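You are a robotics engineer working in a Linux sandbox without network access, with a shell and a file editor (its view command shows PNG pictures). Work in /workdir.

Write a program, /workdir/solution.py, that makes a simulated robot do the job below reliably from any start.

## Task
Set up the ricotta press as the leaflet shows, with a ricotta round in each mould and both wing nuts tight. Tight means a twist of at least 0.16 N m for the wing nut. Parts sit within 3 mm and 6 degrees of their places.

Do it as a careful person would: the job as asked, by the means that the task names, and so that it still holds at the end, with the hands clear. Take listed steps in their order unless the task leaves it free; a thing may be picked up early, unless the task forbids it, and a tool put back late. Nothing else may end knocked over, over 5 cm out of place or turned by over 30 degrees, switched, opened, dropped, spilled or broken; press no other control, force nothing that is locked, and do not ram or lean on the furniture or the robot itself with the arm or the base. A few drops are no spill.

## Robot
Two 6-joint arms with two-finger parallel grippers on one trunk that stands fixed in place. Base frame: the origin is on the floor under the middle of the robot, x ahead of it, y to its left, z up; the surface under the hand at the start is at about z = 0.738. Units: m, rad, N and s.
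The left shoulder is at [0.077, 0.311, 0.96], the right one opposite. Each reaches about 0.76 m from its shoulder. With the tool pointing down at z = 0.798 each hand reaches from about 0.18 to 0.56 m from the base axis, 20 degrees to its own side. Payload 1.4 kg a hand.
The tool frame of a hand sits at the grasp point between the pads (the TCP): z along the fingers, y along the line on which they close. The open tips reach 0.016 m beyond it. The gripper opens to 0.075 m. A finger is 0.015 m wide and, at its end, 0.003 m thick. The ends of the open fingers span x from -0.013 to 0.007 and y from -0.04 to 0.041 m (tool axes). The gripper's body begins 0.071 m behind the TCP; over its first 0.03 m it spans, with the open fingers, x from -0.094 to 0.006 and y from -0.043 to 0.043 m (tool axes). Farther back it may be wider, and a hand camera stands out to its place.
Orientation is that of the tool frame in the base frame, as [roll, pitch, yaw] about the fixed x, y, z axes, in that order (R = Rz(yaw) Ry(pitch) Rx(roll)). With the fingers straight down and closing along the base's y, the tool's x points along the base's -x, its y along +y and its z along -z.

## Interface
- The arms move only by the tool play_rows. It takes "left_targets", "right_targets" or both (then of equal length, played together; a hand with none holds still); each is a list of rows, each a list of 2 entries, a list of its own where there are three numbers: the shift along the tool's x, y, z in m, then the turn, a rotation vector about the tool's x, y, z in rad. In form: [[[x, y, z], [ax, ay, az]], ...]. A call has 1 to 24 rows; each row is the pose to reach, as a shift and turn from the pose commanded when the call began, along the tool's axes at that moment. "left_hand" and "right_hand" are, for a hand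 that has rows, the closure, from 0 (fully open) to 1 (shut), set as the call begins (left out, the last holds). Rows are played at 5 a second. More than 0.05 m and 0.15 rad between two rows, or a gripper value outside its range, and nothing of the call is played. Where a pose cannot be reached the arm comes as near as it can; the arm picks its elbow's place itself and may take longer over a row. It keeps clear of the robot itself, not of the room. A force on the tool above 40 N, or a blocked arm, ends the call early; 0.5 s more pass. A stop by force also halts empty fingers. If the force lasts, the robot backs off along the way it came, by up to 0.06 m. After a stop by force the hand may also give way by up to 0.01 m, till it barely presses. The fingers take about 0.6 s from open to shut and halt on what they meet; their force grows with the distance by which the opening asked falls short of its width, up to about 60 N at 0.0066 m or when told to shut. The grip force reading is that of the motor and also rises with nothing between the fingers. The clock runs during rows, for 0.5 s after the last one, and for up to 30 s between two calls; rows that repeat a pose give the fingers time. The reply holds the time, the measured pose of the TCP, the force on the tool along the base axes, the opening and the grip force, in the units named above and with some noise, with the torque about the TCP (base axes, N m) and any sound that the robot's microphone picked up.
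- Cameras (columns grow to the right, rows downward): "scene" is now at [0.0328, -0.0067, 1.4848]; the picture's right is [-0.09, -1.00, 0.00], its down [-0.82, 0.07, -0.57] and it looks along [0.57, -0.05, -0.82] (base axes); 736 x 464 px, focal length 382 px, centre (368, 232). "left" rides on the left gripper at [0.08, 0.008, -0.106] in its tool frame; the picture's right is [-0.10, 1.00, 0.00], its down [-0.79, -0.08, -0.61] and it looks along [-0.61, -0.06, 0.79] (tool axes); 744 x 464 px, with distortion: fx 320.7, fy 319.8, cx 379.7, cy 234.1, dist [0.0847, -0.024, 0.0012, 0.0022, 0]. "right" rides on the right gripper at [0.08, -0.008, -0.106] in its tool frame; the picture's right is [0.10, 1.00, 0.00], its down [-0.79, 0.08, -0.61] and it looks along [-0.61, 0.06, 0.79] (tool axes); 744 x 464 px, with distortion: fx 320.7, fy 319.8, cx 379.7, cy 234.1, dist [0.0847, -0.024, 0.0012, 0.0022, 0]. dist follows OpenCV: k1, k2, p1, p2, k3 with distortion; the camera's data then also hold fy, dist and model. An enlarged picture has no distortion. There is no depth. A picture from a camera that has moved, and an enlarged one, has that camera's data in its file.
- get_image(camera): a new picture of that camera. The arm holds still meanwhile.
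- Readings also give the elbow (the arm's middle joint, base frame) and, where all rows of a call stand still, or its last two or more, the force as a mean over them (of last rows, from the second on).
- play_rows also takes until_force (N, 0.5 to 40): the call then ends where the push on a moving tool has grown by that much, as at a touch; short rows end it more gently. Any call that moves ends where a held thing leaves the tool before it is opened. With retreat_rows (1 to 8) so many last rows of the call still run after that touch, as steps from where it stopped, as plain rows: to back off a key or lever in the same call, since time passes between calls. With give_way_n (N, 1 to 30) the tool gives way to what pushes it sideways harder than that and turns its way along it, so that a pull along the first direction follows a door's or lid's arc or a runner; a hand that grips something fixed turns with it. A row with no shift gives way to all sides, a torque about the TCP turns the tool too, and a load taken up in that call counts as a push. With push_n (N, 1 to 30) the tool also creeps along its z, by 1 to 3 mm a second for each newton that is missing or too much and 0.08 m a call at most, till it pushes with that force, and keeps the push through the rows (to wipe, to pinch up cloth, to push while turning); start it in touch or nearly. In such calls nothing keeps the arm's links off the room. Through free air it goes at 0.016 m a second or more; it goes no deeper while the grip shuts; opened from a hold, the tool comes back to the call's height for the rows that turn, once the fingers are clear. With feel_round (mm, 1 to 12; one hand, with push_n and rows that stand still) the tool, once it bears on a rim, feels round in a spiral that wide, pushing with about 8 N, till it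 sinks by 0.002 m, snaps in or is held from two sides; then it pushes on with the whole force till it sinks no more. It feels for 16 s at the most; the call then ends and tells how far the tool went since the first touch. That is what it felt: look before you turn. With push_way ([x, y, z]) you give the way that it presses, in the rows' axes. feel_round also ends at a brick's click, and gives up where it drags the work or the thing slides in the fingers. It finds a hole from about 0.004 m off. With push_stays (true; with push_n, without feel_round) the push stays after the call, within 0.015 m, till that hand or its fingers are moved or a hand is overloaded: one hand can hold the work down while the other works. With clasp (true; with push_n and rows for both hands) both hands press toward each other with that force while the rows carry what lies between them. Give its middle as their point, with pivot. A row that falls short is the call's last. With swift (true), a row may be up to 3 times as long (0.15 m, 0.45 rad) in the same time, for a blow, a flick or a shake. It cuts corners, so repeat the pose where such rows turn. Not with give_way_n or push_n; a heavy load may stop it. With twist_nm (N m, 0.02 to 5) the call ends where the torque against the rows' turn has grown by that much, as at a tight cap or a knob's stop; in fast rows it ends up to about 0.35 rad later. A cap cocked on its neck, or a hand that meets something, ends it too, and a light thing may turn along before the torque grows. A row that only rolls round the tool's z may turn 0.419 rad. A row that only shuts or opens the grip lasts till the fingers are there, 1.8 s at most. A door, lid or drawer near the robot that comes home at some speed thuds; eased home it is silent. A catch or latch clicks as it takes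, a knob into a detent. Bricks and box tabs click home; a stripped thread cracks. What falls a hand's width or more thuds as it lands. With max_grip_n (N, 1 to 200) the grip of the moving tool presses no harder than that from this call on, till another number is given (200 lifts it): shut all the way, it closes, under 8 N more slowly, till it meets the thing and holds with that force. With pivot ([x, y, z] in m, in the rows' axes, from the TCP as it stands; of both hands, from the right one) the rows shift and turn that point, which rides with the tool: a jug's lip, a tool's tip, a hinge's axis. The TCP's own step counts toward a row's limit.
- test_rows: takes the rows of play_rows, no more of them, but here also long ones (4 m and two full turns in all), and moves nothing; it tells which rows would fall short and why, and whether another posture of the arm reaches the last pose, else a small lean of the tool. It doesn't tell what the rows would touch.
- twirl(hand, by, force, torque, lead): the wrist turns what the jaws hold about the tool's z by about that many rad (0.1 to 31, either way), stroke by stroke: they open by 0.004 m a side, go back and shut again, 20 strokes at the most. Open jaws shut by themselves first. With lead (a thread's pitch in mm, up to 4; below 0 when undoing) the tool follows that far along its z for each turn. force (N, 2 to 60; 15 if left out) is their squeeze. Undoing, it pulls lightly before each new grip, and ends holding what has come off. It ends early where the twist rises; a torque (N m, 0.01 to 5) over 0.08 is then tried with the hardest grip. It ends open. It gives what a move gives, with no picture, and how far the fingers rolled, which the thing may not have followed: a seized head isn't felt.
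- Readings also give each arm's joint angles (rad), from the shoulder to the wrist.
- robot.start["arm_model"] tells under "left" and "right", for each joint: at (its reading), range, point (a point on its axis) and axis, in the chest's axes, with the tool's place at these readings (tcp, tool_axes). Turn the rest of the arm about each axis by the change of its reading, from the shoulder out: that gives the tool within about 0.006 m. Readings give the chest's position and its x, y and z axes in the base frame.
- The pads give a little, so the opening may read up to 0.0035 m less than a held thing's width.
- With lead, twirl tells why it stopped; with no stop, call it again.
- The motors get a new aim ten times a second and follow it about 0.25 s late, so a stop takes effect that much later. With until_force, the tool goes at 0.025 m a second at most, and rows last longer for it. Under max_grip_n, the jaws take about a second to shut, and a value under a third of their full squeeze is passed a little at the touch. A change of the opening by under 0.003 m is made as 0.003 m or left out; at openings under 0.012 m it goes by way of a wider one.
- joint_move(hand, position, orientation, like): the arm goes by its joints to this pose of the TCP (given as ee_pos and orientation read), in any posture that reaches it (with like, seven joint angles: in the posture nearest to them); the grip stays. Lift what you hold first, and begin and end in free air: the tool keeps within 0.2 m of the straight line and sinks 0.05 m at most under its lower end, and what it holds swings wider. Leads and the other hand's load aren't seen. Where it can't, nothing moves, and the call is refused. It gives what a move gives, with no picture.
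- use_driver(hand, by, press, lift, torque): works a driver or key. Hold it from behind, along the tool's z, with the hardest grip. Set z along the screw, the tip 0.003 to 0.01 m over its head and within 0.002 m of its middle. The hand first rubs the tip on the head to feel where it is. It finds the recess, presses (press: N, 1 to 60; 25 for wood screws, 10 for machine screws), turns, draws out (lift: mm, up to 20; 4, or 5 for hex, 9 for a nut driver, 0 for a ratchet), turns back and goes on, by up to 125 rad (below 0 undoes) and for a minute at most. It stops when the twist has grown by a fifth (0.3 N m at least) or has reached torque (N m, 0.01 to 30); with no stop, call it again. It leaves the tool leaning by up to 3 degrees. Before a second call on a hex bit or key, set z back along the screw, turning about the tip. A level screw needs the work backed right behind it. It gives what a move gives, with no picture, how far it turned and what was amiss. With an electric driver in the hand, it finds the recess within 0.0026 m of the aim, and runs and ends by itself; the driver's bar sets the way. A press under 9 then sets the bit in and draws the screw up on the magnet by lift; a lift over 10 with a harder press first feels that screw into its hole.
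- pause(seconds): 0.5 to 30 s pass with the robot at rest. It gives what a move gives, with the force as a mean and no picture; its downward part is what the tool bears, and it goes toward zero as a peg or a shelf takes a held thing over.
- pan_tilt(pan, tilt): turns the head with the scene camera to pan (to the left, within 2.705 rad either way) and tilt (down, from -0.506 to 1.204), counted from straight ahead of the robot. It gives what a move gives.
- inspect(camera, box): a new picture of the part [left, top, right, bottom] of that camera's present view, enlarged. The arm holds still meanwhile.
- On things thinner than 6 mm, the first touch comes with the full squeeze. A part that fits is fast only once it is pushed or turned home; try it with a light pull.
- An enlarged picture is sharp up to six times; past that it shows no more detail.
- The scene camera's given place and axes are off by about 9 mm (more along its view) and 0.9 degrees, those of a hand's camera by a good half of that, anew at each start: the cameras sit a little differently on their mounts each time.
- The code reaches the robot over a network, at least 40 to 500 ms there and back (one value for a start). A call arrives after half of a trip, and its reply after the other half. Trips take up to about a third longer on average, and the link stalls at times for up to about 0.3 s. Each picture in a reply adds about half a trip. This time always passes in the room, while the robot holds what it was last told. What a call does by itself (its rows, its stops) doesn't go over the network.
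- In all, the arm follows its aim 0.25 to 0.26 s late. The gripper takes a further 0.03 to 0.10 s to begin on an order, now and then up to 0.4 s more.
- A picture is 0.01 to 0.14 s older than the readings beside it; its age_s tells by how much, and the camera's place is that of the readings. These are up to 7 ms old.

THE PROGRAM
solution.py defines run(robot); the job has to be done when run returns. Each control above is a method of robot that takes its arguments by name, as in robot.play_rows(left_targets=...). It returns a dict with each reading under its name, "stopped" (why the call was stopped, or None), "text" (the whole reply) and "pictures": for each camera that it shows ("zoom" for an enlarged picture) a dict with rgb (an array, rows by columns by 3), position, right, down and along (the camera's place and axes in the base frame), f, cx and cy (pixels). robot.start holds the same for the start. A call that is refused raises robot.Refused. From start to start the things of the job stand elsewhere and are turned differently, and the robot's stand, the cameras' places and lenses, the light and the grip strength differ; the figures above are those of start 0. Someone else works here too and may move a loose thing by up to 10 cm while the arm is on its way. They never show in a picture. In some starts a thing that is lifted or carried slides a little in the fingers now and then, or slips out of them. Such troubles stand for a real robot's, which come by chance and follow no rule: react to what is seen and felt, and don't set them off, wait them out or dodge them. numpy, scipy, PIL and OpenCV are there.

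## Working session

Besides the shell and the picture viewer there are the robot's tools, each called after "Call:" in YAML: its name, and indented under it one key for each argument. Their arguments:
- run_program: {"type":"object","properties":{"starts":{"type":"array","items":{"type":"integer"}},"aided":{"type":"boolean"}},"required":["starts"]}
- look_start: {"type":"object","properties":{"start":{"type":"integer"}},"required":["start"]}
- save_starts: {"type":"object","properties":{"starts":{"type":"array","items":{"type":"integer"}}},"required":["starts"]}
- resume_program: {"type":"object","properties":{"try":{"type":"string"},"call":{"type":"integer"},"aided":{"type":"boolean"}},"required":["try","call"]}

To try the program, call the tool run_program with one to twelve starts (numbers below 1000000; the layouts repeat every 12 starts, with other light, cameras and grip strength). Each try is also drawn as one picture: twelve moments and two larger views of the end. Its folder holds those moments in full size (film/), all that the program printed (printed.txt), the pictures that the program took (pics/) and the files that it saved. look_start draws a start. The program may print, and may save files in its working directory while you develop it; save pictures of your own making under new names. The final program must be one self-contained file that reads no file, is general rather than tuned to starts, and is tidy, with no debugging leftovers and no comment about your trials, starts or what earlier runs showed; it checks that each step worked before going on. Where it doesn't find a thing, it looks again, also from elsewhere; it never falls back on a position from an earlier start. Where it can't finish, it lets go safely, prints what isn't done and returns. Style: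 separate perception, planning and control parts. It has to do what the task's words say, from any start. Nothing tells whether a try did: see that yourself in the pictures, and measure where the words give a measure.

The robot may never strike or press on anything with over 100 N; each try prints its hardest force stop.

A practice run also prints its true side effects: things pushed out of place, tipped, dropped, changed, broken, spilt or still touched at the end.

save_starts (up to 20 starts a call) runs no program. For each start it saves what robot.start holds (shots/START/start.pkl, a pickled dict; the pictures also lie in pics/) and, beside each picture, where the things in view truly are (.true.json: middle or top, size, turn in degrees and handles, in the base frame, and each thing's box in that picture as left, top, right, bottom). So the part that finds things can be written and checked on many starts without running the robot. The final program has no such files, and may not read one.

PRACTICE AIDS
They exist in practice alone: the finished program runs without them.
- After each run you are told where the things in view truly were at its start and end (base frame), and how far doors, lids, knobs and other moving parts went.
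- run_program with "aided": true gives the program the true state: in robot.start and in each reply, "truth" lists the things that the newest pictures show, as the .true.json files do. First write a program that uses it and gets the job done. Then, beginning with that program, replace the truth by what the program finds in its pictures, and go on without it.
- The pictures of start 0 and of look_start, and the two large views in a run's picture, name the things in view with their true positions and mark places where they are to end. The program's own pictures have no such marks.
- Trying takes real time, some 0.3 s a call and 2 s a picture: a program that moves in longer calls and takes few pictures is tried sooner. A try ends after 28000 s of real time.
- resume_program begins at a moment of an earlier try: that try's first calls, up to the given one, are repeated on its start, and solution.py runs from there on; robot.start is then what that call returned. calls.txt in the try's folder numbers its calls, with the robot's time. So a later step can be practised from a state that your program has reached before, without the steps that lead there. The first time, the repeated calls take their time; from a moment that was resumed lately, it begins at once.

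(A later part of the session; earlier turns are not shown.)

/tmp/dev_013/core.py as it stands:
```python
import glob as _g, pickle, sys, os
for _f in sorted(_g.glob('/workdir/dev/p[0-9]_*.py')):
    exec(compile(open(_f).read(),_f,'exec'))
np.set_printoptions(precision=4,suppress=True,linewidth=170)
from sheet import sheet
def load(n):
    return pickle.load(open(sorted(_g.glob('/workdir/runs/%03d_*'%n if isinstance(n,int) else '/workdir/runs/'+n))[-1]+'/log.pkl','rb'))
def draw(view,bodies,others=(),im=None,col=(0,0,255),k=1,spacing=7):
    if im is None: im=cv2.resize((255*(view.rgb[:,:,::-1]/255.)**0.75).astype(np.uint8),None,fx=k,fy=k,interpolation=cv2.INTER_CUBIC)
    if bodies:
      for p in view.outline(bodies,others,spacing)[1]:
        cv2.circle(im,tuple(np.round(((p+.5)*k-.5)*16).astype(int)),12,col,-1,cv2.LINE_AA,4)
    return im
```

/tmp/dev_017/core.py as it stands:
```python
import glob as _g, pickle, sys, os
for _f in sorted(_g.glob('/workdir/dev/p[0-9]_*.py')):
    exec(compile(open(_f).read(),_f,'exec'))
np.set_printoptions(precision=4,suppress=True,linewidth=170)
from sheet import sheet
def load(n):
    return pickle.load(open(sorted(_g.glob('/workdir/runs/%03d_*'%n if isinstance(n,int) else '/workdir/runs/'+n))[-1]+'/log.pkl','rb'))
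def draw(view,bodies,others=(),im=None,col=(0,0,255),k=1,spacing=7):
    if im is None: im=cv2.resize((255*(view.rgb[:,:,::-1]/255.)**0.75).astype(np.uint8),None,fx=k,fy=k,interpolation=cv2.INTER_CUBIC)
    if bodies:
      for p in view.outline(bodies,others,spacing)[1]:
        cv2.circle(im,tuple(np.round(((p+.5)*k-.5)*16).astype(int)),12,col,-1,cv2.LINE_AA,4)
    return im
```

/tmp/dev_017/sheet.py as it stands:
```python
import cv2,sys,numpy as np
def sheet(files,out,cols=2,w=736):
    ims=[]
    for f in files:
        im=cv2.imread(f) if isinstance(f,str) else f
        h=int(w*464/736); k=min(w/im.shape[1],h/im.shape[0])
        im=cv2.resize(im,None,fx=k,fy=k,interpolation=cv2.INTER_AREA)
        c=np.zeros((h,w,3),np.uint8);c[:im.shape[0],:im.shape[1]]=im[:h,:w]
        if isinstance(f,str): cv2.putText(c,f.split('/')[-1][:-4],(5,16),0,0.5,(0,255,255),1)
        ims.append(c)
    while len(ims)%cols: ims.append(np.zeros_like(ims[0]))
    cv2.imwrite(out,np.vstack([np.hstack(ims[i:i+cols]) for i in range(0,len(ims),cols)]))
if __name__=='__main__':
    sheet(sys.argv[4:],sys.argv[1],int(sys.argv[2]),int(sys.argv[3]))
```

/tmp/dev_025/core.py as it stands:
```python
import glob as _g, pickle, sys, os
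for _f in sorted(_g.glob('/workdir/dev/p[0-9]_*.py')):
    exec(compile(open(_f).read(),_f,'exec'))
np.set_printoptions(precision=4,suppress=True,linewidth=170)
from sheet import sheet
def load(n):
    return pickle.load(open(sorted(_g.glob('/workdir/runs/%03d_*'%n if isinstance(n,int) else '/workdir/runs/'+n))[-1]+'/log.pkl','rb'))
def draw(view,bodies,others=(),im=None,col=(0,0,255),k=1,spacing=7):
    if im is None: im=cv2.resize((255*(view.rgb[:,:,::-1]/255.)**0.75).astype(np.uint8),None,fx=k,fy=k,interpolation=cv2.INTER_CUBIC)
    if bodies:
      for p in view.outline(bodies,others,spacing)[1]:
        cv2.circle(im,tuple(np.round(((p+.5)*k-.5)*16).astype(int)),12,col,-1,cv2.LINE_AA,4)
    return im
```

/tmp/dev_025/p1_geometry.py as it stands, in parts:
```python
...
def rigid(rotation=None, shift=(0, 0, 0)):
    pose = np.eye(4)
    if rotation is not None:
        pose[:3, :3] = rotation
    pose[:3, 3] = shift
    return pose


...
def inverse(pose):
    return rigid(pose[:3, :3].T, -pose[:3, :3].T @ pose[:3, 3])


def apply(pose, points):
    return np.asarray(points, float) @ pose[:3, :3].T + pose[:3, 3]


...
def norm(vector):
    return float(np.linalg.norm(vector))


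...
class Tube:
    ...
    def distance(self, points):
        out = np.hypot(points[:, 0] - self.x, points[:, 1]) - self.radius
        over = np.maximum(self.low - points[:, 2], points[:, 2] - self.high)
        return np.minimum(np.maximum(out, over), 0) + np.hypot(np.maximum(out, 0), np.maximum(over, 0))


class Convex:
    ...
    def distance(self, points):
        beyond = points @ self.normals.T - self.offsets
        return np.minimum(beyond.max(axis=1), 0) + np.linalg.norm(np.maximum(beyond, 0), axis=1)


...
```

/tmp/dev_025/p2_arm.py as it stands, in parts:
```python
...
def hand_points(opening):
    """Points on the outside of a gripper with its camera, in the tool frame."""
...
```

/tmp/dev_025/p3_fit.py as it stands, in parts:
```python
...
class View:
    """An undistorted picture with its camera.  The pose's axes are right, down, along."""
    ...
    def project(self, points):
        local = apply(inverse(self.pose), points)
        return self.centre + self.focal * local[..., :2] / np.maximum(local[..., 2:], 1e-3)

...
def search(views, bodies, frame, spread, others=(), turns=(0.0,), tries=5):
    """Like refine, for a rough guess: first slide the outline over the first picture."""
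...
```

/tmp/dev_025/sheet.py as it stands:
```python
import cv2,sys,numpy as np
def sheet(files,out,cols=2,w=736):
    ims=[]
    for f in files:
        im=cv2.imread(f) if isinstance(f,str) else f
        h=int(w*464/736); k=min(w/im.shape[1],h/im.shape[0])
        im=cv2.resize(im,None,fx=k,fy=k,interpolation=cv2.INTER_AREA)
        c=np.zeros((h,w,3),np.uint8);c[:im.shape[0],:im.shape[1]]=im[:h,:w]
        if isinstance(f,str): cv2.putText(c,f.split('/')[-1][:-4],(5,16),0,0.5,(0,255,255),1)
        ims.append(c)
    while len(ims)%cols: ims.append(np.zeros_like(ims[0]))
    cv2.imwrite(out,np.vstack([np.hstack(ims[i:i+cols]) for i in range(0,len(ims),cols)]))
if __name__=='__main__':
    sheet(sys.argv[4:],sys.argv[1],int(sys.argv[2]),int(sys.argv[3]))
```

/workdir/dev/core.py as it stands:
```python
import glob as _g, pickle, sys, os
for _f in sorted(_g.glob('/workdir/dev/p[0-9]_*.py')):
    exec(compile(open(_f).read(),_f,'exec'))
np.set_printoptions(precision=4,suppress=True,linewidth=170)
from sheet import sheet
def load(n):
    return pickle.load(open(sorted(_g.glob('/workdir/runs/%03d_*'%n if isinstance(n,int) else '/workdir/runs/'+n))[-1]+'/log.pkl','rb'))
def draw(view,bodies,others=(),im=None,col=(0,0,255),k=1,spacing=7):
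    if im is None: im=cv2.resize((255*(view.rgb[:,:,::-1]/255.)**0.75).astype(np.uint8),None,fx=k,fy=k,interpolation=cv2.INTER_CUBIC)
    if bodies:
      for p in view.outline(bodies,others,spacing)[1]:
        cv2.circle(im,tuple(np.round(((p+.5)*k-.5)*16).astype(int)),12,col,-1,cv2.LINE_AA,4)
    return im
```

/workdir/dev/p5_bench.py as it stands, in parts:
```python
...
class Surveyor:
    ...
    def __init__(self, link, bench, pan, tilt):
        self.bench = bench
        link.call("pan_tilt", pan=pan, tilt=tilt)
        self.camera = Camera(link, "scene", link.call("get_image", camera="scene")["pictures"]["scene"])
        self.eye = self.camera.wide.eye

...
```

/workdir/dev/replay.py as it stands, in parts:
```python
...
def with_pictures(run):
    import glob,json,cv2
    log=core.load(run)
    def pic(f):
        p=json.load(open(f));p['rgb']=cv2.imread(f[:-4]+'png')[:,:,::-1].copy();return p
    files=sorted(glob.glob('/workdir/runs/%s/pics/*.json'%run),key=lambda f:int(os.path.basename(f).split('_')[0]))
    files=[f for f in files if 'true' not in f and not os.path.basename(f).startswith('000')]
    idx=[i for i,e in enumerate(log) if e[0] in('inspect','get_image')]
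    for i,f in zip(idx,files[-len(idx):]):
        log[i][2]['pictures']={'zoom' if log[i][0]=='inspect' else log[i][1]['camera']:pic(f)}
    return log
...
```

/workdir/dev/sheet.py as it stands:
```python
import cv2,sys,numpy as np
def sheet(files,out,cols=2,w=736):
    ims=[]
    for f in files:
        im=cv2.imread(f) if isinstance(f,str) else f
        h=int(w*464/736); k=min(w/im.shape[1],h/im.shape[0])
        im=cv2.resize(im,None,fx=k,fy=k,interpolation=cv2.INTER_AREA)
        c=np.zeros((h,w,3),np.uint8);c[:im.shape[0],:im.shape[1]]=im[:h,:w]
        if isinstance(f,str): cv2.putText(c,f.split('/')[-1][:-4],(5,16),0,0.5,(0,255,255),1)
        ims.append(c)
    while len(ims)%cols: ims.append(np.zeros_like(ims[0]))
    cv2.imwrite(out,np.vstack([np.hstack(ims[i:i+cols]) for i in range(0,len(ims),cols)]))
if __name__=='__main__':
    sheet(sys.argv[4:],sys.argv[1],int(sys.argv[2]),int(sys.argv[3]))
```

View /tmp/s.jpg

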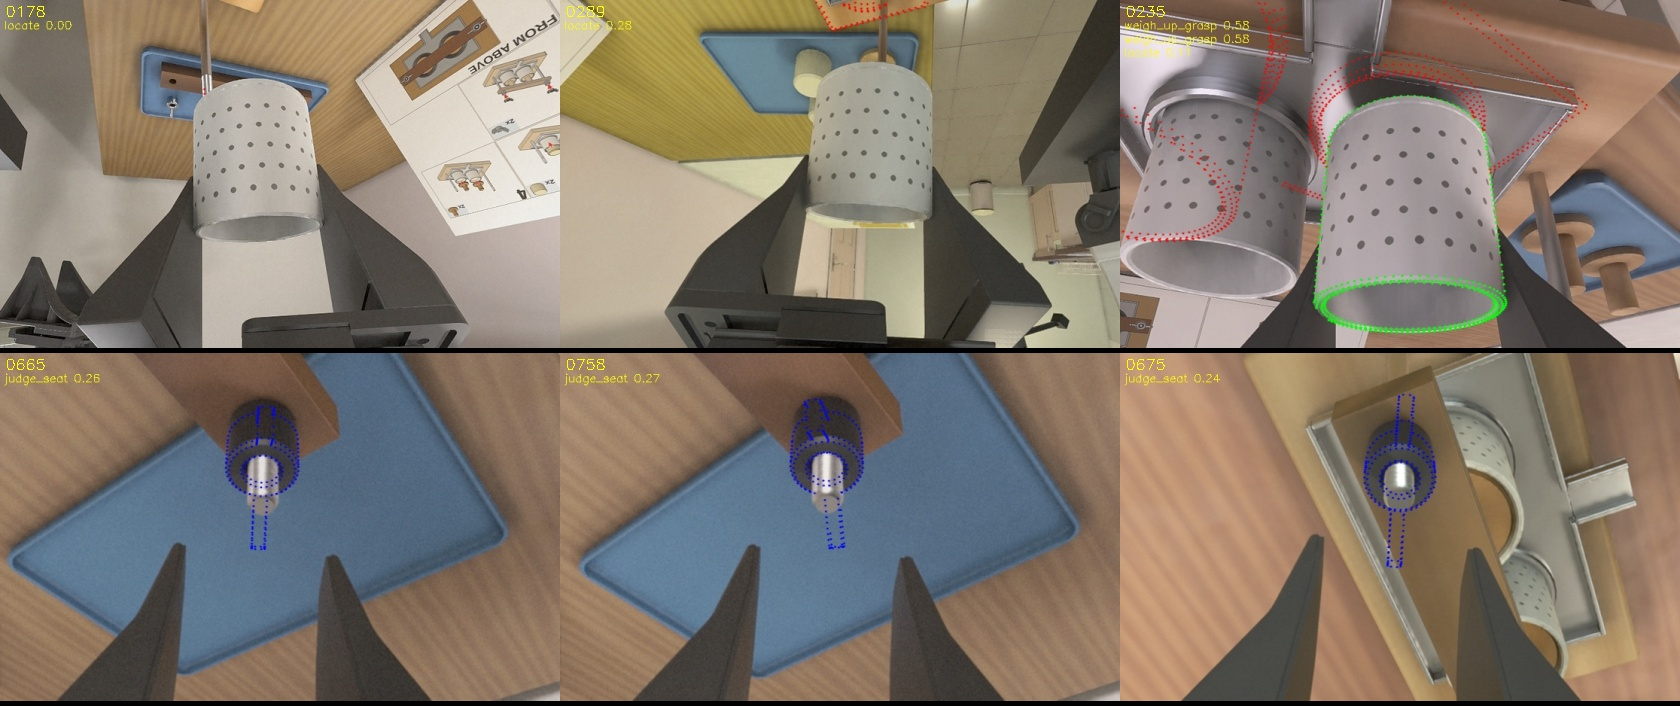

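```bash
cd /workdir/runs; cat > /tmp/L <<'E'
#!/bin/sh
awk -v a=$2 -v b=$3 '$1>=a && $1<=b' /workdir/runs/$1/dbg.txt | sed 's/  */ /g' | awk '!($3=="weigh_up_grasp" && p==$1){print} {p=($3=="weigh_up_grasp")?$1:0}' | cut -c1-${4:-140}
E
chmod +x /tmp/L; /tmp/L 025_start145 150 222 | grep -v pinpoint; echo; /tmp/L 025_start152 165 235 | grep -v "pinpoint\|weigh"; echo;  /tmp/L 025_start147 665 745 100 | grep -v "fit\|settle" | head -40
```

```text
 152 sink foot-mouth [ 0.9 -0.7 -2.6] z/s 33.1 strain [-1.7 3.1 -9.4] F [-1.8 1.9 5.8]
 158 sink foot-mouth [ 0.9 0. -8.7] z/s 27.3 strain [-1.6 2.4 -9.9] F [-1.2 1.3 2.5]
 158 >> release -1
 162 fit locate press 4 sc 0.54 n 423 cost 1.0 [-1.9 1.9 1.8] [1.2 0.7 0.4]
 163 fit judge_seat mould 1 sc 0.61 n 418 cost 0.8 [ 1.6 -1.7 0.4] [-1.4 -1.3 -0. ]
 163 judge mould seated [-40.3 -0.5 26.3] 0 true [([41.0, 7.0, 27.0], 0)]
 163 >> install mould
 163 choose left [617. 355. 725.] lean 0 end 1 [-0. 35.]
 163 >> take
 166 settle [-4.7 4.3 -4.2] [1.4 1. 0.1]
 167 fit locate mould 3 sc 0.68 n 222 cost 1.3 [-0.1 -0.5 -1. ] [ 0.8 -1.6 -0. ]
 168 settle [ 1.2 0.7 -1.9] [ 0.3 0.1 -0. ]
 169 fit locate mould 3 sc 0.56 n 363 cost 1.1 [-0.1 0.4 0.3] [ 0.2 1.1 -0.3]
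 172 close_in [-1. -0.6 -0.6] strain [ 1.4 -1.6 -3.5]
 174 took mould width 61.7 expected 61.7 true [np.float64(61.0)] grasp [ 25.3 0. 44.1 0.2 -144.8 0. ]
 176 fit weigh_up_grasp mould 1 sc 0.58 n 456 cost 5.9 [-5.1 -0.1 -1.9] [-0.4 -0.8 0. ]
 176 >> put 1
 176 >> approach_press
 179 fit locate press 4 sc 0.61 n 318 cost 3.5 [-11.1 4.9 -6.6] [-1.1 2.6 0.5]
 181 settle [0. 0.1 0.8] [-0.4 -0.4 0.3]
 182 fit locate press 4 sc 0.61 n 435 cost 0.2 [-1. -0.4 -0.5] [-0.1 -0.7 -0.1]
 183 settle [ 0.2 1.7 -0.1] [-0. 0.4 0. ]
 184 fit weigh_up_grasp mould 1 sc 0.56 n 428 cost 0.4 [ 0.2 -0.3 -0.1] [ 0. -0. 0.1]
 184 fit locate press 4 sc 0.52 n 597 cost 0.4 [ 1.1 1.1 -0.1] [-0.1 0. 0.4]
 188 settle [-0.2 -2.5 -3.6] [-0.7 0.7 0.4]
 190 sink foot-mouth [ 0.4 2.8 10.8] z/s 45.6 strain [-0.2 -4.7 -8.9] F [-8.6 -4.8 13.4]
 193 sink foot-mouth [-0.6 3. 10. ] z/s 44.9 strain [ 0.6 -7.4 -10.1] F [-6.8 -5.1 14.9]
 203 sink foot-mouth [16.6 -6.9 -6.1] z/s 29.7 strain [-15.9 -0.6 -9.9] F [-0.9 -0.5 11.7]
 206 fit weigh_up_grasp mould 1 sc 0.55 n 456 cost 10.1 [-1. 3. 4.3] [ 4.6 -0.1 -0. ]
 209 settle [ 0.4 -0. -1.2] [-0.1 -0.1 -0.1]
 210 fit weigh_up_grasp mould 1 sc 0.57 n 414 cost 1.2 [ 1. 1.1 -0.3] [ 1.4 -1.6 0. ]
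 210 fit locate press 4 sc 0.53 n 632 cost 11.0 [-12.3 14.7 -0.6] [ 0. 0. -3.]
 214 settle [2.1 0.9 0.8] [ 0.3 -0.5 0.1]
 221 sink foot-mouth [ 0.7 0.8 -2.3] z/s 33.3 strain [ 1.6 0.6 -8.5] F [ 4.1 -7.5 9.3]

 166 settle [1.7 0.1 2.6] [ 0.2 -0. -0. ]
 167 fit locate mould 3 sc 0.55 n 400 cost 0.8 [ 0.6 -0. 0.5] [ 0.5 0.9 -0. ]
 170 close_in [-2. 0.1 -1.3] strain [-2.4 0.5 -9.3]
 172 took mould width 61.4 expected 60.5 true [np.float64(61.0)] grasp [ 25.8 0. 43.1 73.8 -128.1 -23.4]
 174 >> put 1
 174 >> approach_press
 177 fit locate press 4 sc 0.55 n 284 cost 9.0 [0.3 2.3 4.2] [-0.8 -2.6 -4. ]
 179 settle [ 1.4 -1.9 -2.1] [-0.4 -0.4 0.1]
 180 fit locate press 4 sc 0.62 n 395 cost 0.9 [-4. -8. 1.8] [-0.5 0.5 0.1]
 184 settle [ 1.3 -1.6 0.8] [-0.3 -0.3 0. ]
 185 fit locate press 4 sc 0.52 n 584 cost 0.3 [-1. 0.4 0.7] [-0.2 0.2 -0.6]
 189 settle [ 1.8 1.4 -2.5] [-0.1 0.1 0.1]
 191 sink foot-mouth [ 0. -0.6 10.4] z/s 45.5 strain [ 2.1 2.4 -10. ] F [-8.5 -4.9 7.7]
 194 sink foot-mouth [0.1 2.5 9.8] z/s 44.9 strain [ 2.2 -2.9 -10.4] F [-9.3 -0.1 7.4]
 202 sink foot-mouth [19.6 -2.3 -1.5] z/s 34.1 strain [-16.6 -0. -10. ] F [-1.1 -0.2 7.8]
 205 sink foot-mouth [19.5 -2.3 -1.5] z/s 34.0 strain [-16.1 0.1 -8.5] F [-1.7 0.6 4.1]
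 208 sink foot-mouth [20.8 -3.8 -1.4] z/s 34.1 strain [-17.2 1.5 -8.6] F [-0.3 -1.9 5.2]
 215 settle [-0.2 0.3 -0.7] [0.2 0.4 0.1]
 216 fit locate press 4 sc 0.55 n 601 cost 6.1 [-6.3 7.9 -0.1] [-0.2 -0.2 -3.8]
 220 settle [ 0. 0.6 -2.6] [-0.2 0.5 0.2]
 222 sink foot-mouth [ 0.2 -0.3 9.9] z/s 45.0 strain [-0.2 1.1 -9.5] F [-5.5 -2.7 6.7]
 226 sink foot-mouth [-1.3 0.5 9. ] z/s 44.2 strain [ 3.2 -0.3 -10.2] F [-6.2 -3.7 8. ]
 229 sink foot-mouth [-1.9 -0. 9.2] z/s 44.3 strain [ 5.2 -0.1 -8.6] F [-7.5 -2.5 8. ]

 668 swing -4 False strain [-0.8 1.1 -0.1] -1.4 Mz 0.1 op 18.2
 669 swing -4 False strain [-1. 1. -0.] -1.7 Mz 0.16 op 18.2
 670 swing -4 False strain [-1.4 0.7 -0.1] -1.4 Mz 0.11 op 18.2
 671 swing -4 False strain [-1.4 0.1 -0.2] -1.3 Mz 0.07 op 18.0
 672 swing -4 False strain [-1.7 -0.2 -0.2] -1.1 Mz 0.07 op 17.9
 673 swing -4 False strain [-2.4 -0. -0.2] -1.4 Mz 0.15 op 17.9
 674 swing -4 False strain [-2.4 -0.1 -0.2] -1.8 Mz 0.21 op 17.9
 675 swing -4 False strain [-2.6 -0.1 -0.2] -1.9 Mz 0.27 op 17.9
 676 swing -1 False strain [-2.6 -0.1 -0.3] -2.0 Mz 0.23 op 17.9
 677 swing -1 False strain [-2.8 -0.1 -0.3] -2.0 Mz 0.26 op 17.9
 678 swing -1 False strain [-2.9 -0. -0.2] -2.2 Mz 0.26 op 17.9
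 679 swing -1 False strain [-2.8 -0.2 -0.3] -2.2 Mz 0.25 op 18.0
 680 swing -1 False strain [-3. -0.1 -0.2] -2.2 Mz 0.24 op 18.0
 681 swing -1 False strain [-3. -0.2 -0.2] -2.1 Mz 0.27 op 18.0
 682 swing -1 False strain [-3.1 -0. -0.2] -2.2 Mz 0.26 op 18.0
 683 swing -1 False strain [-3.2 0.1 -0.2] -2.4 Mz 0.28 op 18.0
 684 swing -1 False strain [-3.3 0.2 -0.3] -2.3 Mz 0.28 op 18.0
 685 swing -1 False strain [-3.2 0. -0.3] -2.6 Mz 0.29 op 18.0
 686 swing -1 False strain [-3.1 0. -0.2] -2.3 Mz 0.31 op 18.0
 687 swing -1 False strain [-3.1 -0. -0.2] -2.3 Mz 0.3 op 18.0
 688 swing -1 False strain [-3.1 -0. -0.1] -2.5 Mz 0.31 op 18.0
 689 swing -1 False strain [-3.3 0. -0.2] -2.4 Mz 0.33 op 18.0
 690 swing -1 False strain [-3.2 -0.1 -0.2] -2.2 Mz 0.28 op 18.0
 691 swing -1 False strain [-3.3 0. -0.2] -2.3 Mz 0.28 op 18.0
 692 swing -1 False strain [-3.2 -0.1 -0.1] -2.6 Mz 0.35 op 18.0
 695 screwed -1 0.3
 696 >> screw 1
 697 >> approach_press
 704 nut z/s 168.0 -122 [(0.926, 50.0), (0.934, -121.0)] [('press', [0.382, 0.041, 0.836], 103.0, 0)
 709 swing -177 False strain [ 0.6 1.8 -3.1] -0.6 Mz 0.04 op 18.2
 712 swing 180 False strain [-1.3 1.4 1. ] 0.3 Mz -0.02 op 75.0
 713 nut z/s 167.4 64 [(0.926, 50.0), (0.934, 65.0)] [('press', [0.382, 0.041, 0.836], 103.0, 0)]
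 718 swing -182 False strain [-0.3 3.1 -1.5] -0.7 Mz 0.04 op 18.2
 721 swing 180 False strain [-0.6 2.2 -0.4] 0.6 Mz -0.01 op 74.6
 722 nut z/s 166.7 -117 [(0.926, 50.0), (0.933, -116.0)] [('press', [0.382, 0.041, 0.836], 103.0, 0)
 726 swing -180 False strain [-0.9 4. -1. ] -0.4 Mz 0.07 op 18.0
 729 swing 181 False strain [-1.2 1.5 0.9] 0.4 Mz -0.04 op 74.8
 730 nut z/s 166.1 65 [(0.926, 50.0), (0.932, 65.0)] [('press', [0.382, 0.041, 0.836], 103.0, 0)]
 735 swing -183 False strain [ 0.5 2.7 -1.2] -0.6 Mz 0.07 op 18.2
 738 swing 180 False strain [ 0.5 2.2 -0.8] 0.5 Mz -0.04 op 74.6
```

```bash
cd /workdir/runs; /tmp/L 025_start147 795 850 90 | grep -v "fit\|settle" | sed 's/strain.*\] //' | head -40; python3 - <<'E'
import sys;sys.path.insert(0,'/workdir/dev')
from core import *
for r,ns in (('025_start145',(183,188,190,193,195,197)),('025_start152',(184,189,191,194)),('025_start154',(686,687,688,693))):
    L=load(r)
    for n in ns:
        d=L[n][2];print(r,n,d['left_ee_pos'],d['left_joint angles'],d['left_force'],[l[:250] for l in d['text'].splitlines() if not l.split(':')[0].startswith(('left_','right_','chest','head','time'))])
E
python3 ../dev/sheet.py /tmp/s.jpg 3 560 025_start145/fit/0182.jpg 025_start145/fit/0184.jpg 025_start152/fit/0185.jpg
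```

```text
 795 swing -184 False -0.7 Mz 0.07 op 18.2
 798 swing 180 False 0.5 Mz -0.02 op 75.0
 799 nut z/s 160.9 64 [(0.926, 50.0), (0.927, 64.0)] [('press', [0.382, 0.041, 0.836], 103
 804 swing -182 False -0.7 Mz 0.04 op 18.2
 807 swing 180 False 0.4 Mz 0.01 op 75.0
 808 nut z/s 160.2 -117 [(0.926, 50.0), (0.926, -116.0)] [('press', [0.382, 0.041, 0.836],
 811 STOP play_rows stopped in row 24 (left hand): the torque grew by the amount asked; th
 811 swing -180 True -0.0 Mz -0.14 op 17.9
 814 swing 15 False -0.3 Mz 0.01 op 74.8
 815 nut z/s 160.0 94 [(0.926, 50.0), (0.926, 95.0)] [('press', [0.382, 0.041, 0.836], 103
 819 swing -4 False -1.3 Mz 0.13 op 18.0
 820 swing -4 False -1.2 Mz 0.04 op 18.0
 821 swing -4 False -1.1 Mz 0.04 op 17.9
 822 swing -4 False -1.6 Mz 0.13 op 17.9
 823 swing -4 False -1.8 Mz 0.17 op 17.9
 824 swing -4 False -1.8 Mz 0.18 op 17.9
 825 swing -4 False -1.9 Mz 0.27 op 17.9
 826 swing -1 False -1.9 Mz 0.21 op 17.9
 827 swing -1 False -2.3 Mz 0.24 op 17.9
 828 swing -1 False -2.2 Mz 0.24 op 17.9
 829 swing -1 False -2.2 Mz 0.23 op 18.0
 830 swing -1 False -2.4 Mz 0.27 op 18.0
 833 swing 14 False 0.2 Mz 0.0 op 75.0
 834 nut z/s 160.0 84 [(0.926, 50.0), (0.926, 86.0)] [('press', [0.382, 0.041, 0.836], 103
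 838 swing -4 False -1.3 Mz 0.08 op 18.2
 839 swing -4 False -0.8 Mz 0.09 op 18.0
 840 swing -4 False -1.2 Mz 0.09 op 17.9
 841 swing -4 False -1.4 Mz 0.15 op 17.9
 842 swing -4 False -2.0 Mz 0.22 op 17.9
 843 swing -1 False -2.2 Mz 0.24 op 18.0
 844 swing -1 False -2.3 Mz 0.2 op 18.0
 845 swing -1 False -2.4 Mz 0.25 op 18.0
 848 swing 15 False 0.1 Mz -0.03 op 75.0
 849 nut z/s 160.0 83 [(0.926, 50.0), (0.926, 85.0)] [('press', [0.382, 0.041, 0.836], 103
025_start145 183 [0.3663, 0.072, 0.8445] [0.78, 0.475, 0.0, 1.803, 0.787, 2.142, 1.431] [-0.9, -2.7, 0.4] ["left joints allow a turn about the tool's z of: [3.665, -0.524]"]
025_start145 188 [0.3674, 0.0777, 0.8419] [0.77, 0.468, 0.0, 1.824, 0.766, 2.15, 1.414] [-7.0, -3.9, 8.7] ["left joints allow a turn about the tool's z of: [3.665, -0.524]"]
025_start145 190 [0.3672, 0.0775, 0.8411] [0.77, 0.473, 0.0, 1.82, 0.77, 2.145, 1.417] [-8.6, -4.8, 13.4] ["left joints allow a turn about the tool's z of: [3.665, -0.524]"]
025_start145 193 [0.3668, 0.0776, 0.8404] [0.768, 0.48, 0.0, 1.812, 0.784, 2.143, 1.421] [-6.8, -5.1, 14.9] ["left joints allow a turn about the tool's z of: [3.665, -0.524]"]
025_start145 195 [0.3806, 0.0713, 0.8267] [0.735, 0.506, 0.0, 1.826, 0.677, 2.093, 1.403] [1.6, -1.2, 4.0] ["left joints allow a turn about the tool's z of: [3.665, -0.524]"]
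025_start145 197 [0.3807, 0.0714, 0.8265] [0.735, 0.506, 0.0, 1.826, 0.677, 2.093, 1.403] [1.6, -0.3, 4.4] ["left joints allow a turn about the tool's z of: [3.665, -0.524]"]
025_start152 184 [0.3708, -0.0157, 0.8545] [0.942, 0.639, 0.0, 1.52, 0.85, 2.22, 1.41] [0.1, 0.4, -0.9] ["left joints allow a turn about the tool's z of: [3.665, -0.524]"]
025_start152 189 [0.3723, -0.0165, 0.8532] [0.934, 0.639, 0.0, 1.52, 0.841, 2.199, 1.4] [-5.8, -4.2, 4.4] ["left joints allow a turn about the tool's z of: [3.491, -0.524]"]
025_start152 191 [0.3737, -0.0161, 0.8532] [0.934, 0.639, 0.0, 1.524, 0.833, 2.206, 1.393] [-8.5, -4.9, 7.7] ["left joints allow a turn about the tool's z of: [3.491, -0.524]"]
025_start152 194 [0.3741, -0.0129, 0.8525] [0.927, 0.634, 0.0, 1.534, 0.829, 2.203, 1.386] [-9.3, -0.1, 7.4] ["left joints allow a turn about the tool's z of: [3.491, -0.524]"]
025_start154 686 [0.2761, -0.0777, 0.8469] [1.192, 0.62, 0.0, 1.576, 0.782, 2.178, 1.223] [-0.6, 4.5, -0.4] ["left joints allow a turn about the tool's z of: [2.094, -0.698]"]
025_start154 687 [0.2838, -0.1197, 0.835] [1.222, 0.81, 0.0, 1.306, 0.895, 2.222, 1.311] [-0.4, 4.3, 0.5] ["left hand out of reach, approached as far as the arm can: row 3 (row 3: the arm would meet the robot's body; short by 0.012 m and 0.017 rad)", "left joints allow a turn about the tool's z of: [2.443, -0.698]"]
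025_start154 688 [0.2838, -0.1197, 0.8351] [1.222, 0.81, 0.0, 1.307, 0.895, 2.222, 1.311] [-0.7, 3.0, 0.6] ["left hand out of reach, approached as far as the arm can: row 1 (row 1: the arm would meet the robot's body; short by 0.005 m and 0.0 rad)", "left joints allow a turn about the tool's z of: [2.443, -0.698]"]
025_start154 693 [0.2838, -0.1197, 0.8351] [1.222, 0.81, 0.0, 1.306, 0.895, 2.222, 1.311] [-0.4, 3.5, 0.2] ["left hand out of reach, approached as far as the arm can: row 2 (row 2: the arm would meet the robot's body; short by 0.009 m and 0.017 rad)", "left joints allow a turn about the tool's z of: [2.443, -0.698]"]
```

View /tmp/s.jpg

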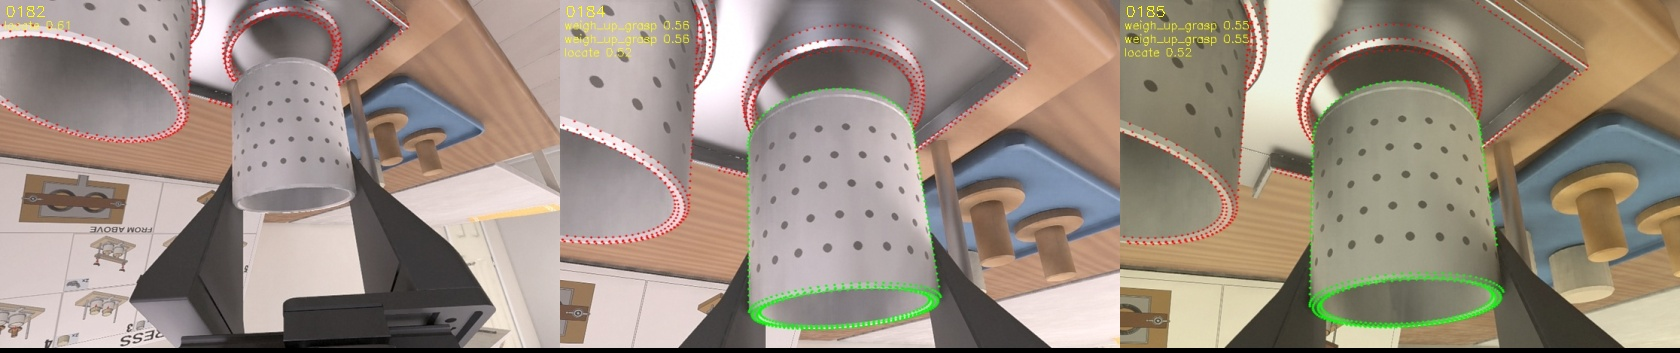

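```bash
cd /workdir/runs; cat > /tmp/rodtool.py <<'E'
import sys,glob;sys.path.insert(0,'/workdir/dev')
from core import *
def rd(d,s): return rigid(Rotation.from_euler('xyz',d[s+'_orientation']).as_matrix(),d[s+'_ee_pos'])
for r,nf,ns in (('025_start145',184,(183,185,186,188,190,193)),('025_start145',210,(214,221,224)),('025_start152',185,(184,186,189,191,194)),('025_start152',216,(222,226,229))):
    L=load(r);f=[f for f in pickle.load(open('/workdir/runs/'+r+'/fits.pkl','rb')) if f['n']==nf and f['who']=='locate'][0]
    pose=inverse(f['fit'].motion)@f['screens'][0].pose;r0=rd(L[nf-1][2],'left')
    for n in ns:
        T=pose@inverse(r0)@rd(L[n][2],'left')
        rods=[b for b in f['bodies'] if b.kind=='rod'];rod=min(rods,key=lambda b:norm(b.place-T[:3,3]))
        P=hand_points(L[n][2]['left_opening']);ds={b.kind+str(i):b.distance(apply(T,P)) for i,b in enumerate(f['bodies'])}
        print(r[-3:],n,'rod top',(apply(inverse(T),rod.place)*1e3).round(),'F',(T[:3,:3].T@L[n][2]['left_force']).round(1),'M',(T[:3,:3].T@L[n][2]['left_moment']).round(2),[(k,round(d.min()*1e3),(P[d.argmin()]*1e3).round()) for k,d in ds.items() if d.min()<.02])
E
python3 /tmp/rodtool.py; python3 - <<'E'
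import json,glob,cv2
f=sorted(glob.glob('/workdir/runs/025_start145/film/*'));print(len(f),f[:3],cv2.imread(f[0]).shape)
E
```

```text
145 183 rod top [-80.  52. -43.] F [ 1.8 -1.5 -1.7] M [-0.08 -0.18 -0.02] [('rod2', 7, array([-76.,  54., -51.]))]
145 185 rod top [-80.  52. -44.] F [ 1.5 -1.4 -5.1] M [-0.29 -0.53 -0.05] [('rod2', 6, array([-76.,  54., -51.]))]
145 186 rod top [-79.  52. -44.] F [ 2.  -2.1 -7.5] M [-0.58 -0.79 -0.04] [('rod2', 6, array([-76.,  54., -51.]))]
145 188 rod top [-77.  49. -47.] F [  1.4   1.5 -11.6] M [-0.73 -1.09  0.09] [('rod2', 4, array([-76.,  54., -51.]))]
145 190 rod top [-78.  49. -48.] F [  0.3   1.9 -16.5] M [-0.81 -1.32 -0.1 ] [('rod2', 3, array([-76.,  54., -51.]))]
145 193 rod top [-78.  50. -48.] F [ -1.5   0.7 -17.1] M [-0.92 -1.3  -0.04] [('rod2', 3, array([-76.,  54., -51.]))]
145 214 rod top [-82.  42. -63.] F [ 0.6 -8.8 -2. ] M [-0.65 -0.3   0.81] [('rod2', 7, array([-76.,  54., -51.]))]
145 221 rod top [-85.  41. -71.] F [-2.5 -8.8 -8.7] M [-0.85 -0.38  0.8 ] [('rod2', -1, array([-82.,  43., -71.]))]
145 224 rod top [-84.  41. -72.] F [-0.7 -7.2 -7.8] M [-0.83 -0.4   0.79] [('rod2', -1, array([-82.,  43., -71.]))]
152 184 rod top [-81.  49. -43.] F [0.3 0.3 0.9] M [ 0.   -0.02 -0.01] [('rod2', 8, array([-76.,  53., -51.]))]
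152 186 rod top [-80.  50. -45.] F [ 2.5  0.2 -0.2] M [-0.13 -0.19 -0.06] [('rod2', 6, array([-76.,  53., -51.]))]
152 189 rod top [-80.  50. -46.] F [ 3.5 -0.7 -7.6] M [-0.44 -0.8  -0.18] [('rod2', 4, array([-76.,  53., -51.]))]
152 191 rod top [-79.  50. -47.] F [  3.8   0.  -11.9] M [-0.57 -1.02 -0.22] [('rod2', 4, array([-76.,  53., -51.]))]
152 194 rod top [-77.  48. -48.] F [  2.6   4.6 -10.6] M [-0.41 -0.96 -0.35] [('rod2', 3, array([-76.,  53., -51.]))]
152 222 rod top [-82.  47. -46.] F [ 1.4  0.7 -8.9] M [-0.45 -0.96 -0.12] [('rod2', 6, array([-76.,  53., -51.]))]
152 226 rod top [-82.  47. -47.] F [  1.7   0.3 -10.6] M [-0.57 -0.97 -0.06] [('rod2', 6, array([-76.,  53., -51.]))]
152 229 rod top [-82.  46. -47.] F [  2.1   2.  -10.9] M [-0.46 -0.92 -0.11] [('rod2', 6, array([-76.,  53., -51.]))]
12 ['/workdir/runs/025_start145/film/00_0s.png', '/workdir/runs/025_start145/film/01_40s.png', '/workdir/runs/025_start145/film/02_97s.png'] (400, 640, 3)
```

```bash
cd /workdir/dev; cat > /tmp/handov.py <<'E'
import sys,glob;sys.path.insert(0,'/workdir/dev')
from core import *
import json
def rd(d,s): return rigid(Rotation.from_euler('xyz',d[s+'_orientation']).as_matrix(),d[s+'_ee_pos'])
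def pic(run,n):
    log=load(run);files=sorted(glob.glob('/workdir/runs/%s/pics/*.json'%run),key=lambda f:int(os.path.basename(f).split('_')[0]))
    files=[f for f in files if 'true' not in f and not os.path.basename(f).startswith('000')]
    idx=[i for i,e in enumerate(log) if e[0] in('inspect','get_image')];f=files[-len(idx):][idx.index(n)]
    p=json.load(open(f));p['rgb']=cv2.imread(f[:-4]+'png')[:,:,::-1].copy();return p
if __name__=='__main__':
  r='025_start150';n=178
  f=[f for f in pickle.load(open('/workdir/runs/'+r+'/fits.pkl','rb')) if f['n']==n][0];v=View(pic(r,n));v.pose=f['pose'];T=f['screens'][0].pose;op=load(r)[n-1][2]['left_opening']
  im=cv2.resize((255*(v.rgb[:,:,::-1]/255.)**0.5).astype(np.uint8),None,fx=2,fy=2)
  P=hand_points(op);P=P[(P[:,2]>-.08)&(P[:,1]>0)]
  for p in v.project(apply(T,P)): cv2.circle(im,tuple((2*p).astype(int)),3,(0,0,255),-1)
  for p in v.project(apply(T,[[-.078,.051,-.044],[-.078,-.051,-.044]])): cv2.circle(im,tuple((2*p).astype(int)),6,(0,255,0),-1)
  cv2.imwrite('/tmp/s.jpg',im[300:])
E
python3 /tmp/handov.py
```

```text
(no output)
```

View /tmp/s.jpg

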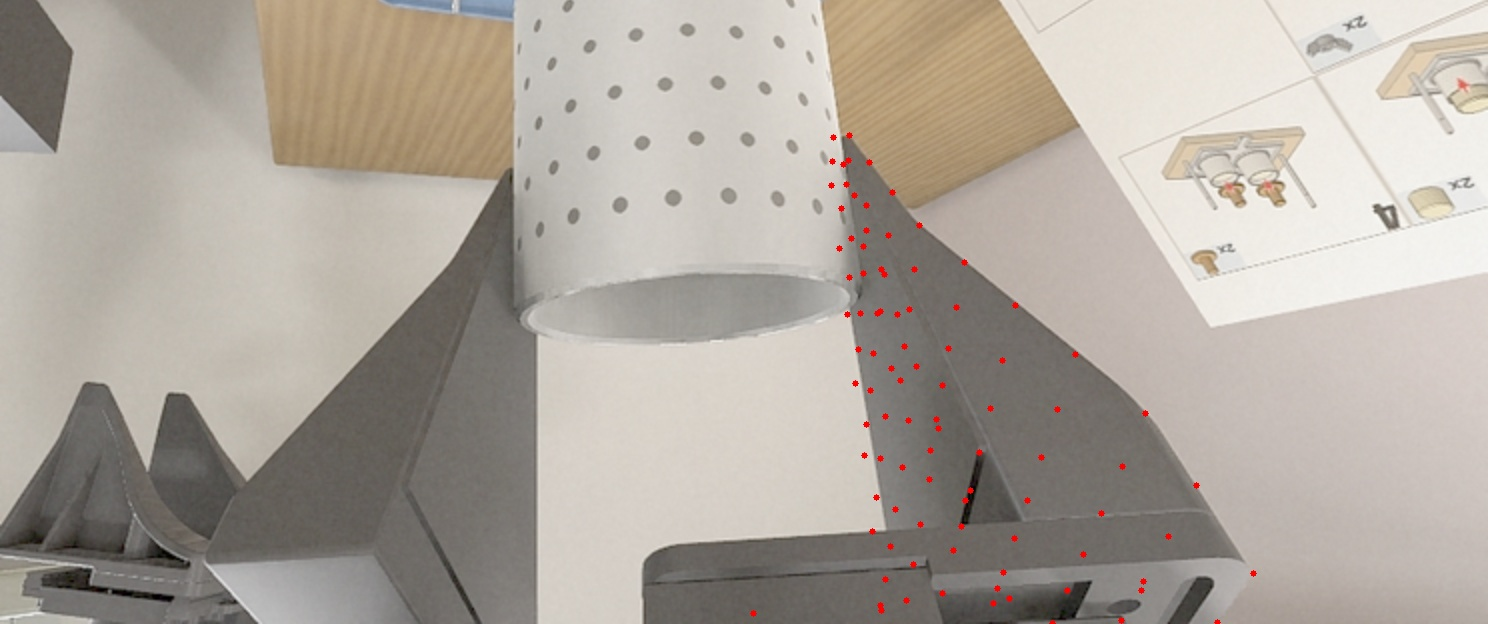

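```bash
cd /workdir/runs; for d in 025_*; do echo -n "${d: -3} "; grep "pinpoint *rod" $d/dbg.txt | sed 's/.*cost *\([0-9.]*\) \[\([^]]*\)\].*/\2/' | awk '{printf "(%.0f %.0f %.0f) ",$1,$2,$3}'; echo -n " | nut sinks:"; grep -B1 ">> release" $d/dbg.txt | grep sink | awk '{for(i=1;i<=NF;i++) if($i=="z/s" && $(i+1)>160) printf " %s",$(i+1)}'; echo; done; python3 - <<'E'
import sys,glob,re;sys.path.insert(0,'/workdir/dev')
from core import *
for d in sorted(glob.glob('/workdir/runs/025_*')):
    L=pickle.load(open(d+'/log.pkl','rb'));out=[]
    for n,e in enumerate(L):
        m=re.search(r'(left|right) hand out of reach.*?\(row \d+: ([^;]*); short by ([\d.]+)',e[2].get('text',''))
        if m: out.append((n,m.group(1)[0],m.group(2)[-22:],m.group(3)))
    mx=max(e[2]['left_joint angles'][0] for e in L if 'left_ee_pos' in e[2]),min(e[2]['right_joint angles'][0] for e in L if 'left_ee_pos' in e[2])
    print(d[-3:],mx,len(out),out[:3])
E
grep -h "took mould" 025_*/dbg.txt | awk '{printf "%s/%s/%s ", $5,$7,substr($9,13,2)}'
```

```text
144 (-1 -2 2) (-1 -1 1) (-4 -2 -2) (-2 -1 2) (-1 -0 2)  | nut sinks: 166.2 166.3
145 (0 -2 2) (-1 -2 1) (-0 0 0) (-1 -1 1) (-2 -1 2)  | nut sinks: 168.1 166.7
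146 (-0 -1 2) (-1 -1 1) (0 0 0) (-2 -2 2) (-1 -0 2)  | nut sinks: 167.2 166.6
147 (-0 -1 1) (-2 -3 2) (-0 -0 1) (-2 -1 1) (0 0 -1)  | nut sinks: 166.8 169.6
148 (0 2 -2) (-1 -2 1) (2 2 -3) (3 2 -3) (-2 -2 1) (-0 -0 1)  | nut sinks: 166.9 166.2
149 (-0 -1 1) (-0 -1 1) (-2 -0 1) (0 0 0) (-1 -1 2)  | nut sinks: 166.1 166.4
150 (-0 -0 2) (-2 -3 3) (-0 -0 2) (-3 -2 3) (-1 -0 2)  | nut sinks: 166.4 167.1
151 (0 0 -0) (-2 -2 4) (-0 -0 1) (-4 -4 5) (-1 -1 2) (-4 -3 5)  | nut sinks: 171.0 167.2 170.9
152 (-1 -1 -2) (-2 -3 2) (-1 0 -1) (-1 -0 1) (-2 -1 1)  | nut sinks: 167.4 166.4
153 (-0 -1 2) (-1 -2 3) (-3 -2 1) (-2 -1 2) (-0 0 2)  | nut sinks: 167.1 166.8
154 (-0 -1 2) (-2 -3 0) (-1 -0 0) (-2 -3 3) (-1 -2 4)  | nut sinks: 166.9 170.4
155 (-1 -0 2) (0 0 -0) (1 0 2) (-0 0 -0) (-1 -1 2) (-0 -0 3) (-1 -1 2) (-1 -1 2)  | nut sinks: 164.7 164.6
144 (0.963, -0.841) 0 []
145 (0.93, -0.897) 0 []
146 (0.876, -0.826) 1 [(33, 'l', '(1 is at the shoulder)', '0.004')]
147 (0.789, -0.822) 0 []
148 (0.754, -0.826) 1 [(682, 'r', '(1 is at the shoulder)', '0.012')]
149 (0.841, -0.82) 0 []
150 (1.152, -0.822) 0 []
151 (1.021, -0.85) 20 [(163, 'r', '(1 is at the shoulder)', '0.011'), (231, 'l', '(1 is at the shoulder)', '0.005'), (666, 'l', '(1 is at the shoulder)', '0.006')]
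152 (1.023, -0.831) 0 []
153 (1.026, -0.874) 0 []
154 (1.251, -0.883) 93 [(111, 'r', '(1 is at the shoulder)', '0.007'), (179, 'l', '(1 is at the shoulder)', '0.009'), (215, 'l', '(1 is at the shoulder)', '0.01')]
155 (0.981, -0.878) 2 [(140, 'l', '(1 is at the shoulder)', '0.01'), (290, 'l', '(1 is at the shoulder)', '0.007')]
53.8/52.9/54 54.3/53.8/54 61.7/60.2/61 61.7/61.7/61 61.4/62.1/61 62.1/61.4/61 61.9/60.3/62 61.8/61.9/62 58.3/58.5/58 58.9/58.3/58 55.8/55.2/56 56.2/55.8/56 60.7/59.9/61 60.7/60.7/61 61.4/60.7/61 61.4/60.7/61 62.1/58.6/61 61.2/62.1/61 61.8/62.1/61 60.5/61.0/61 61.4/60.5/61 61.8/61.1/61 60.7/61.8/61 60.7/61.8/61 57.5/54.4/57 57.4/57.5/57 62.8/61.2/62 63.3/62.8/62 63.1/62.8/62 
```

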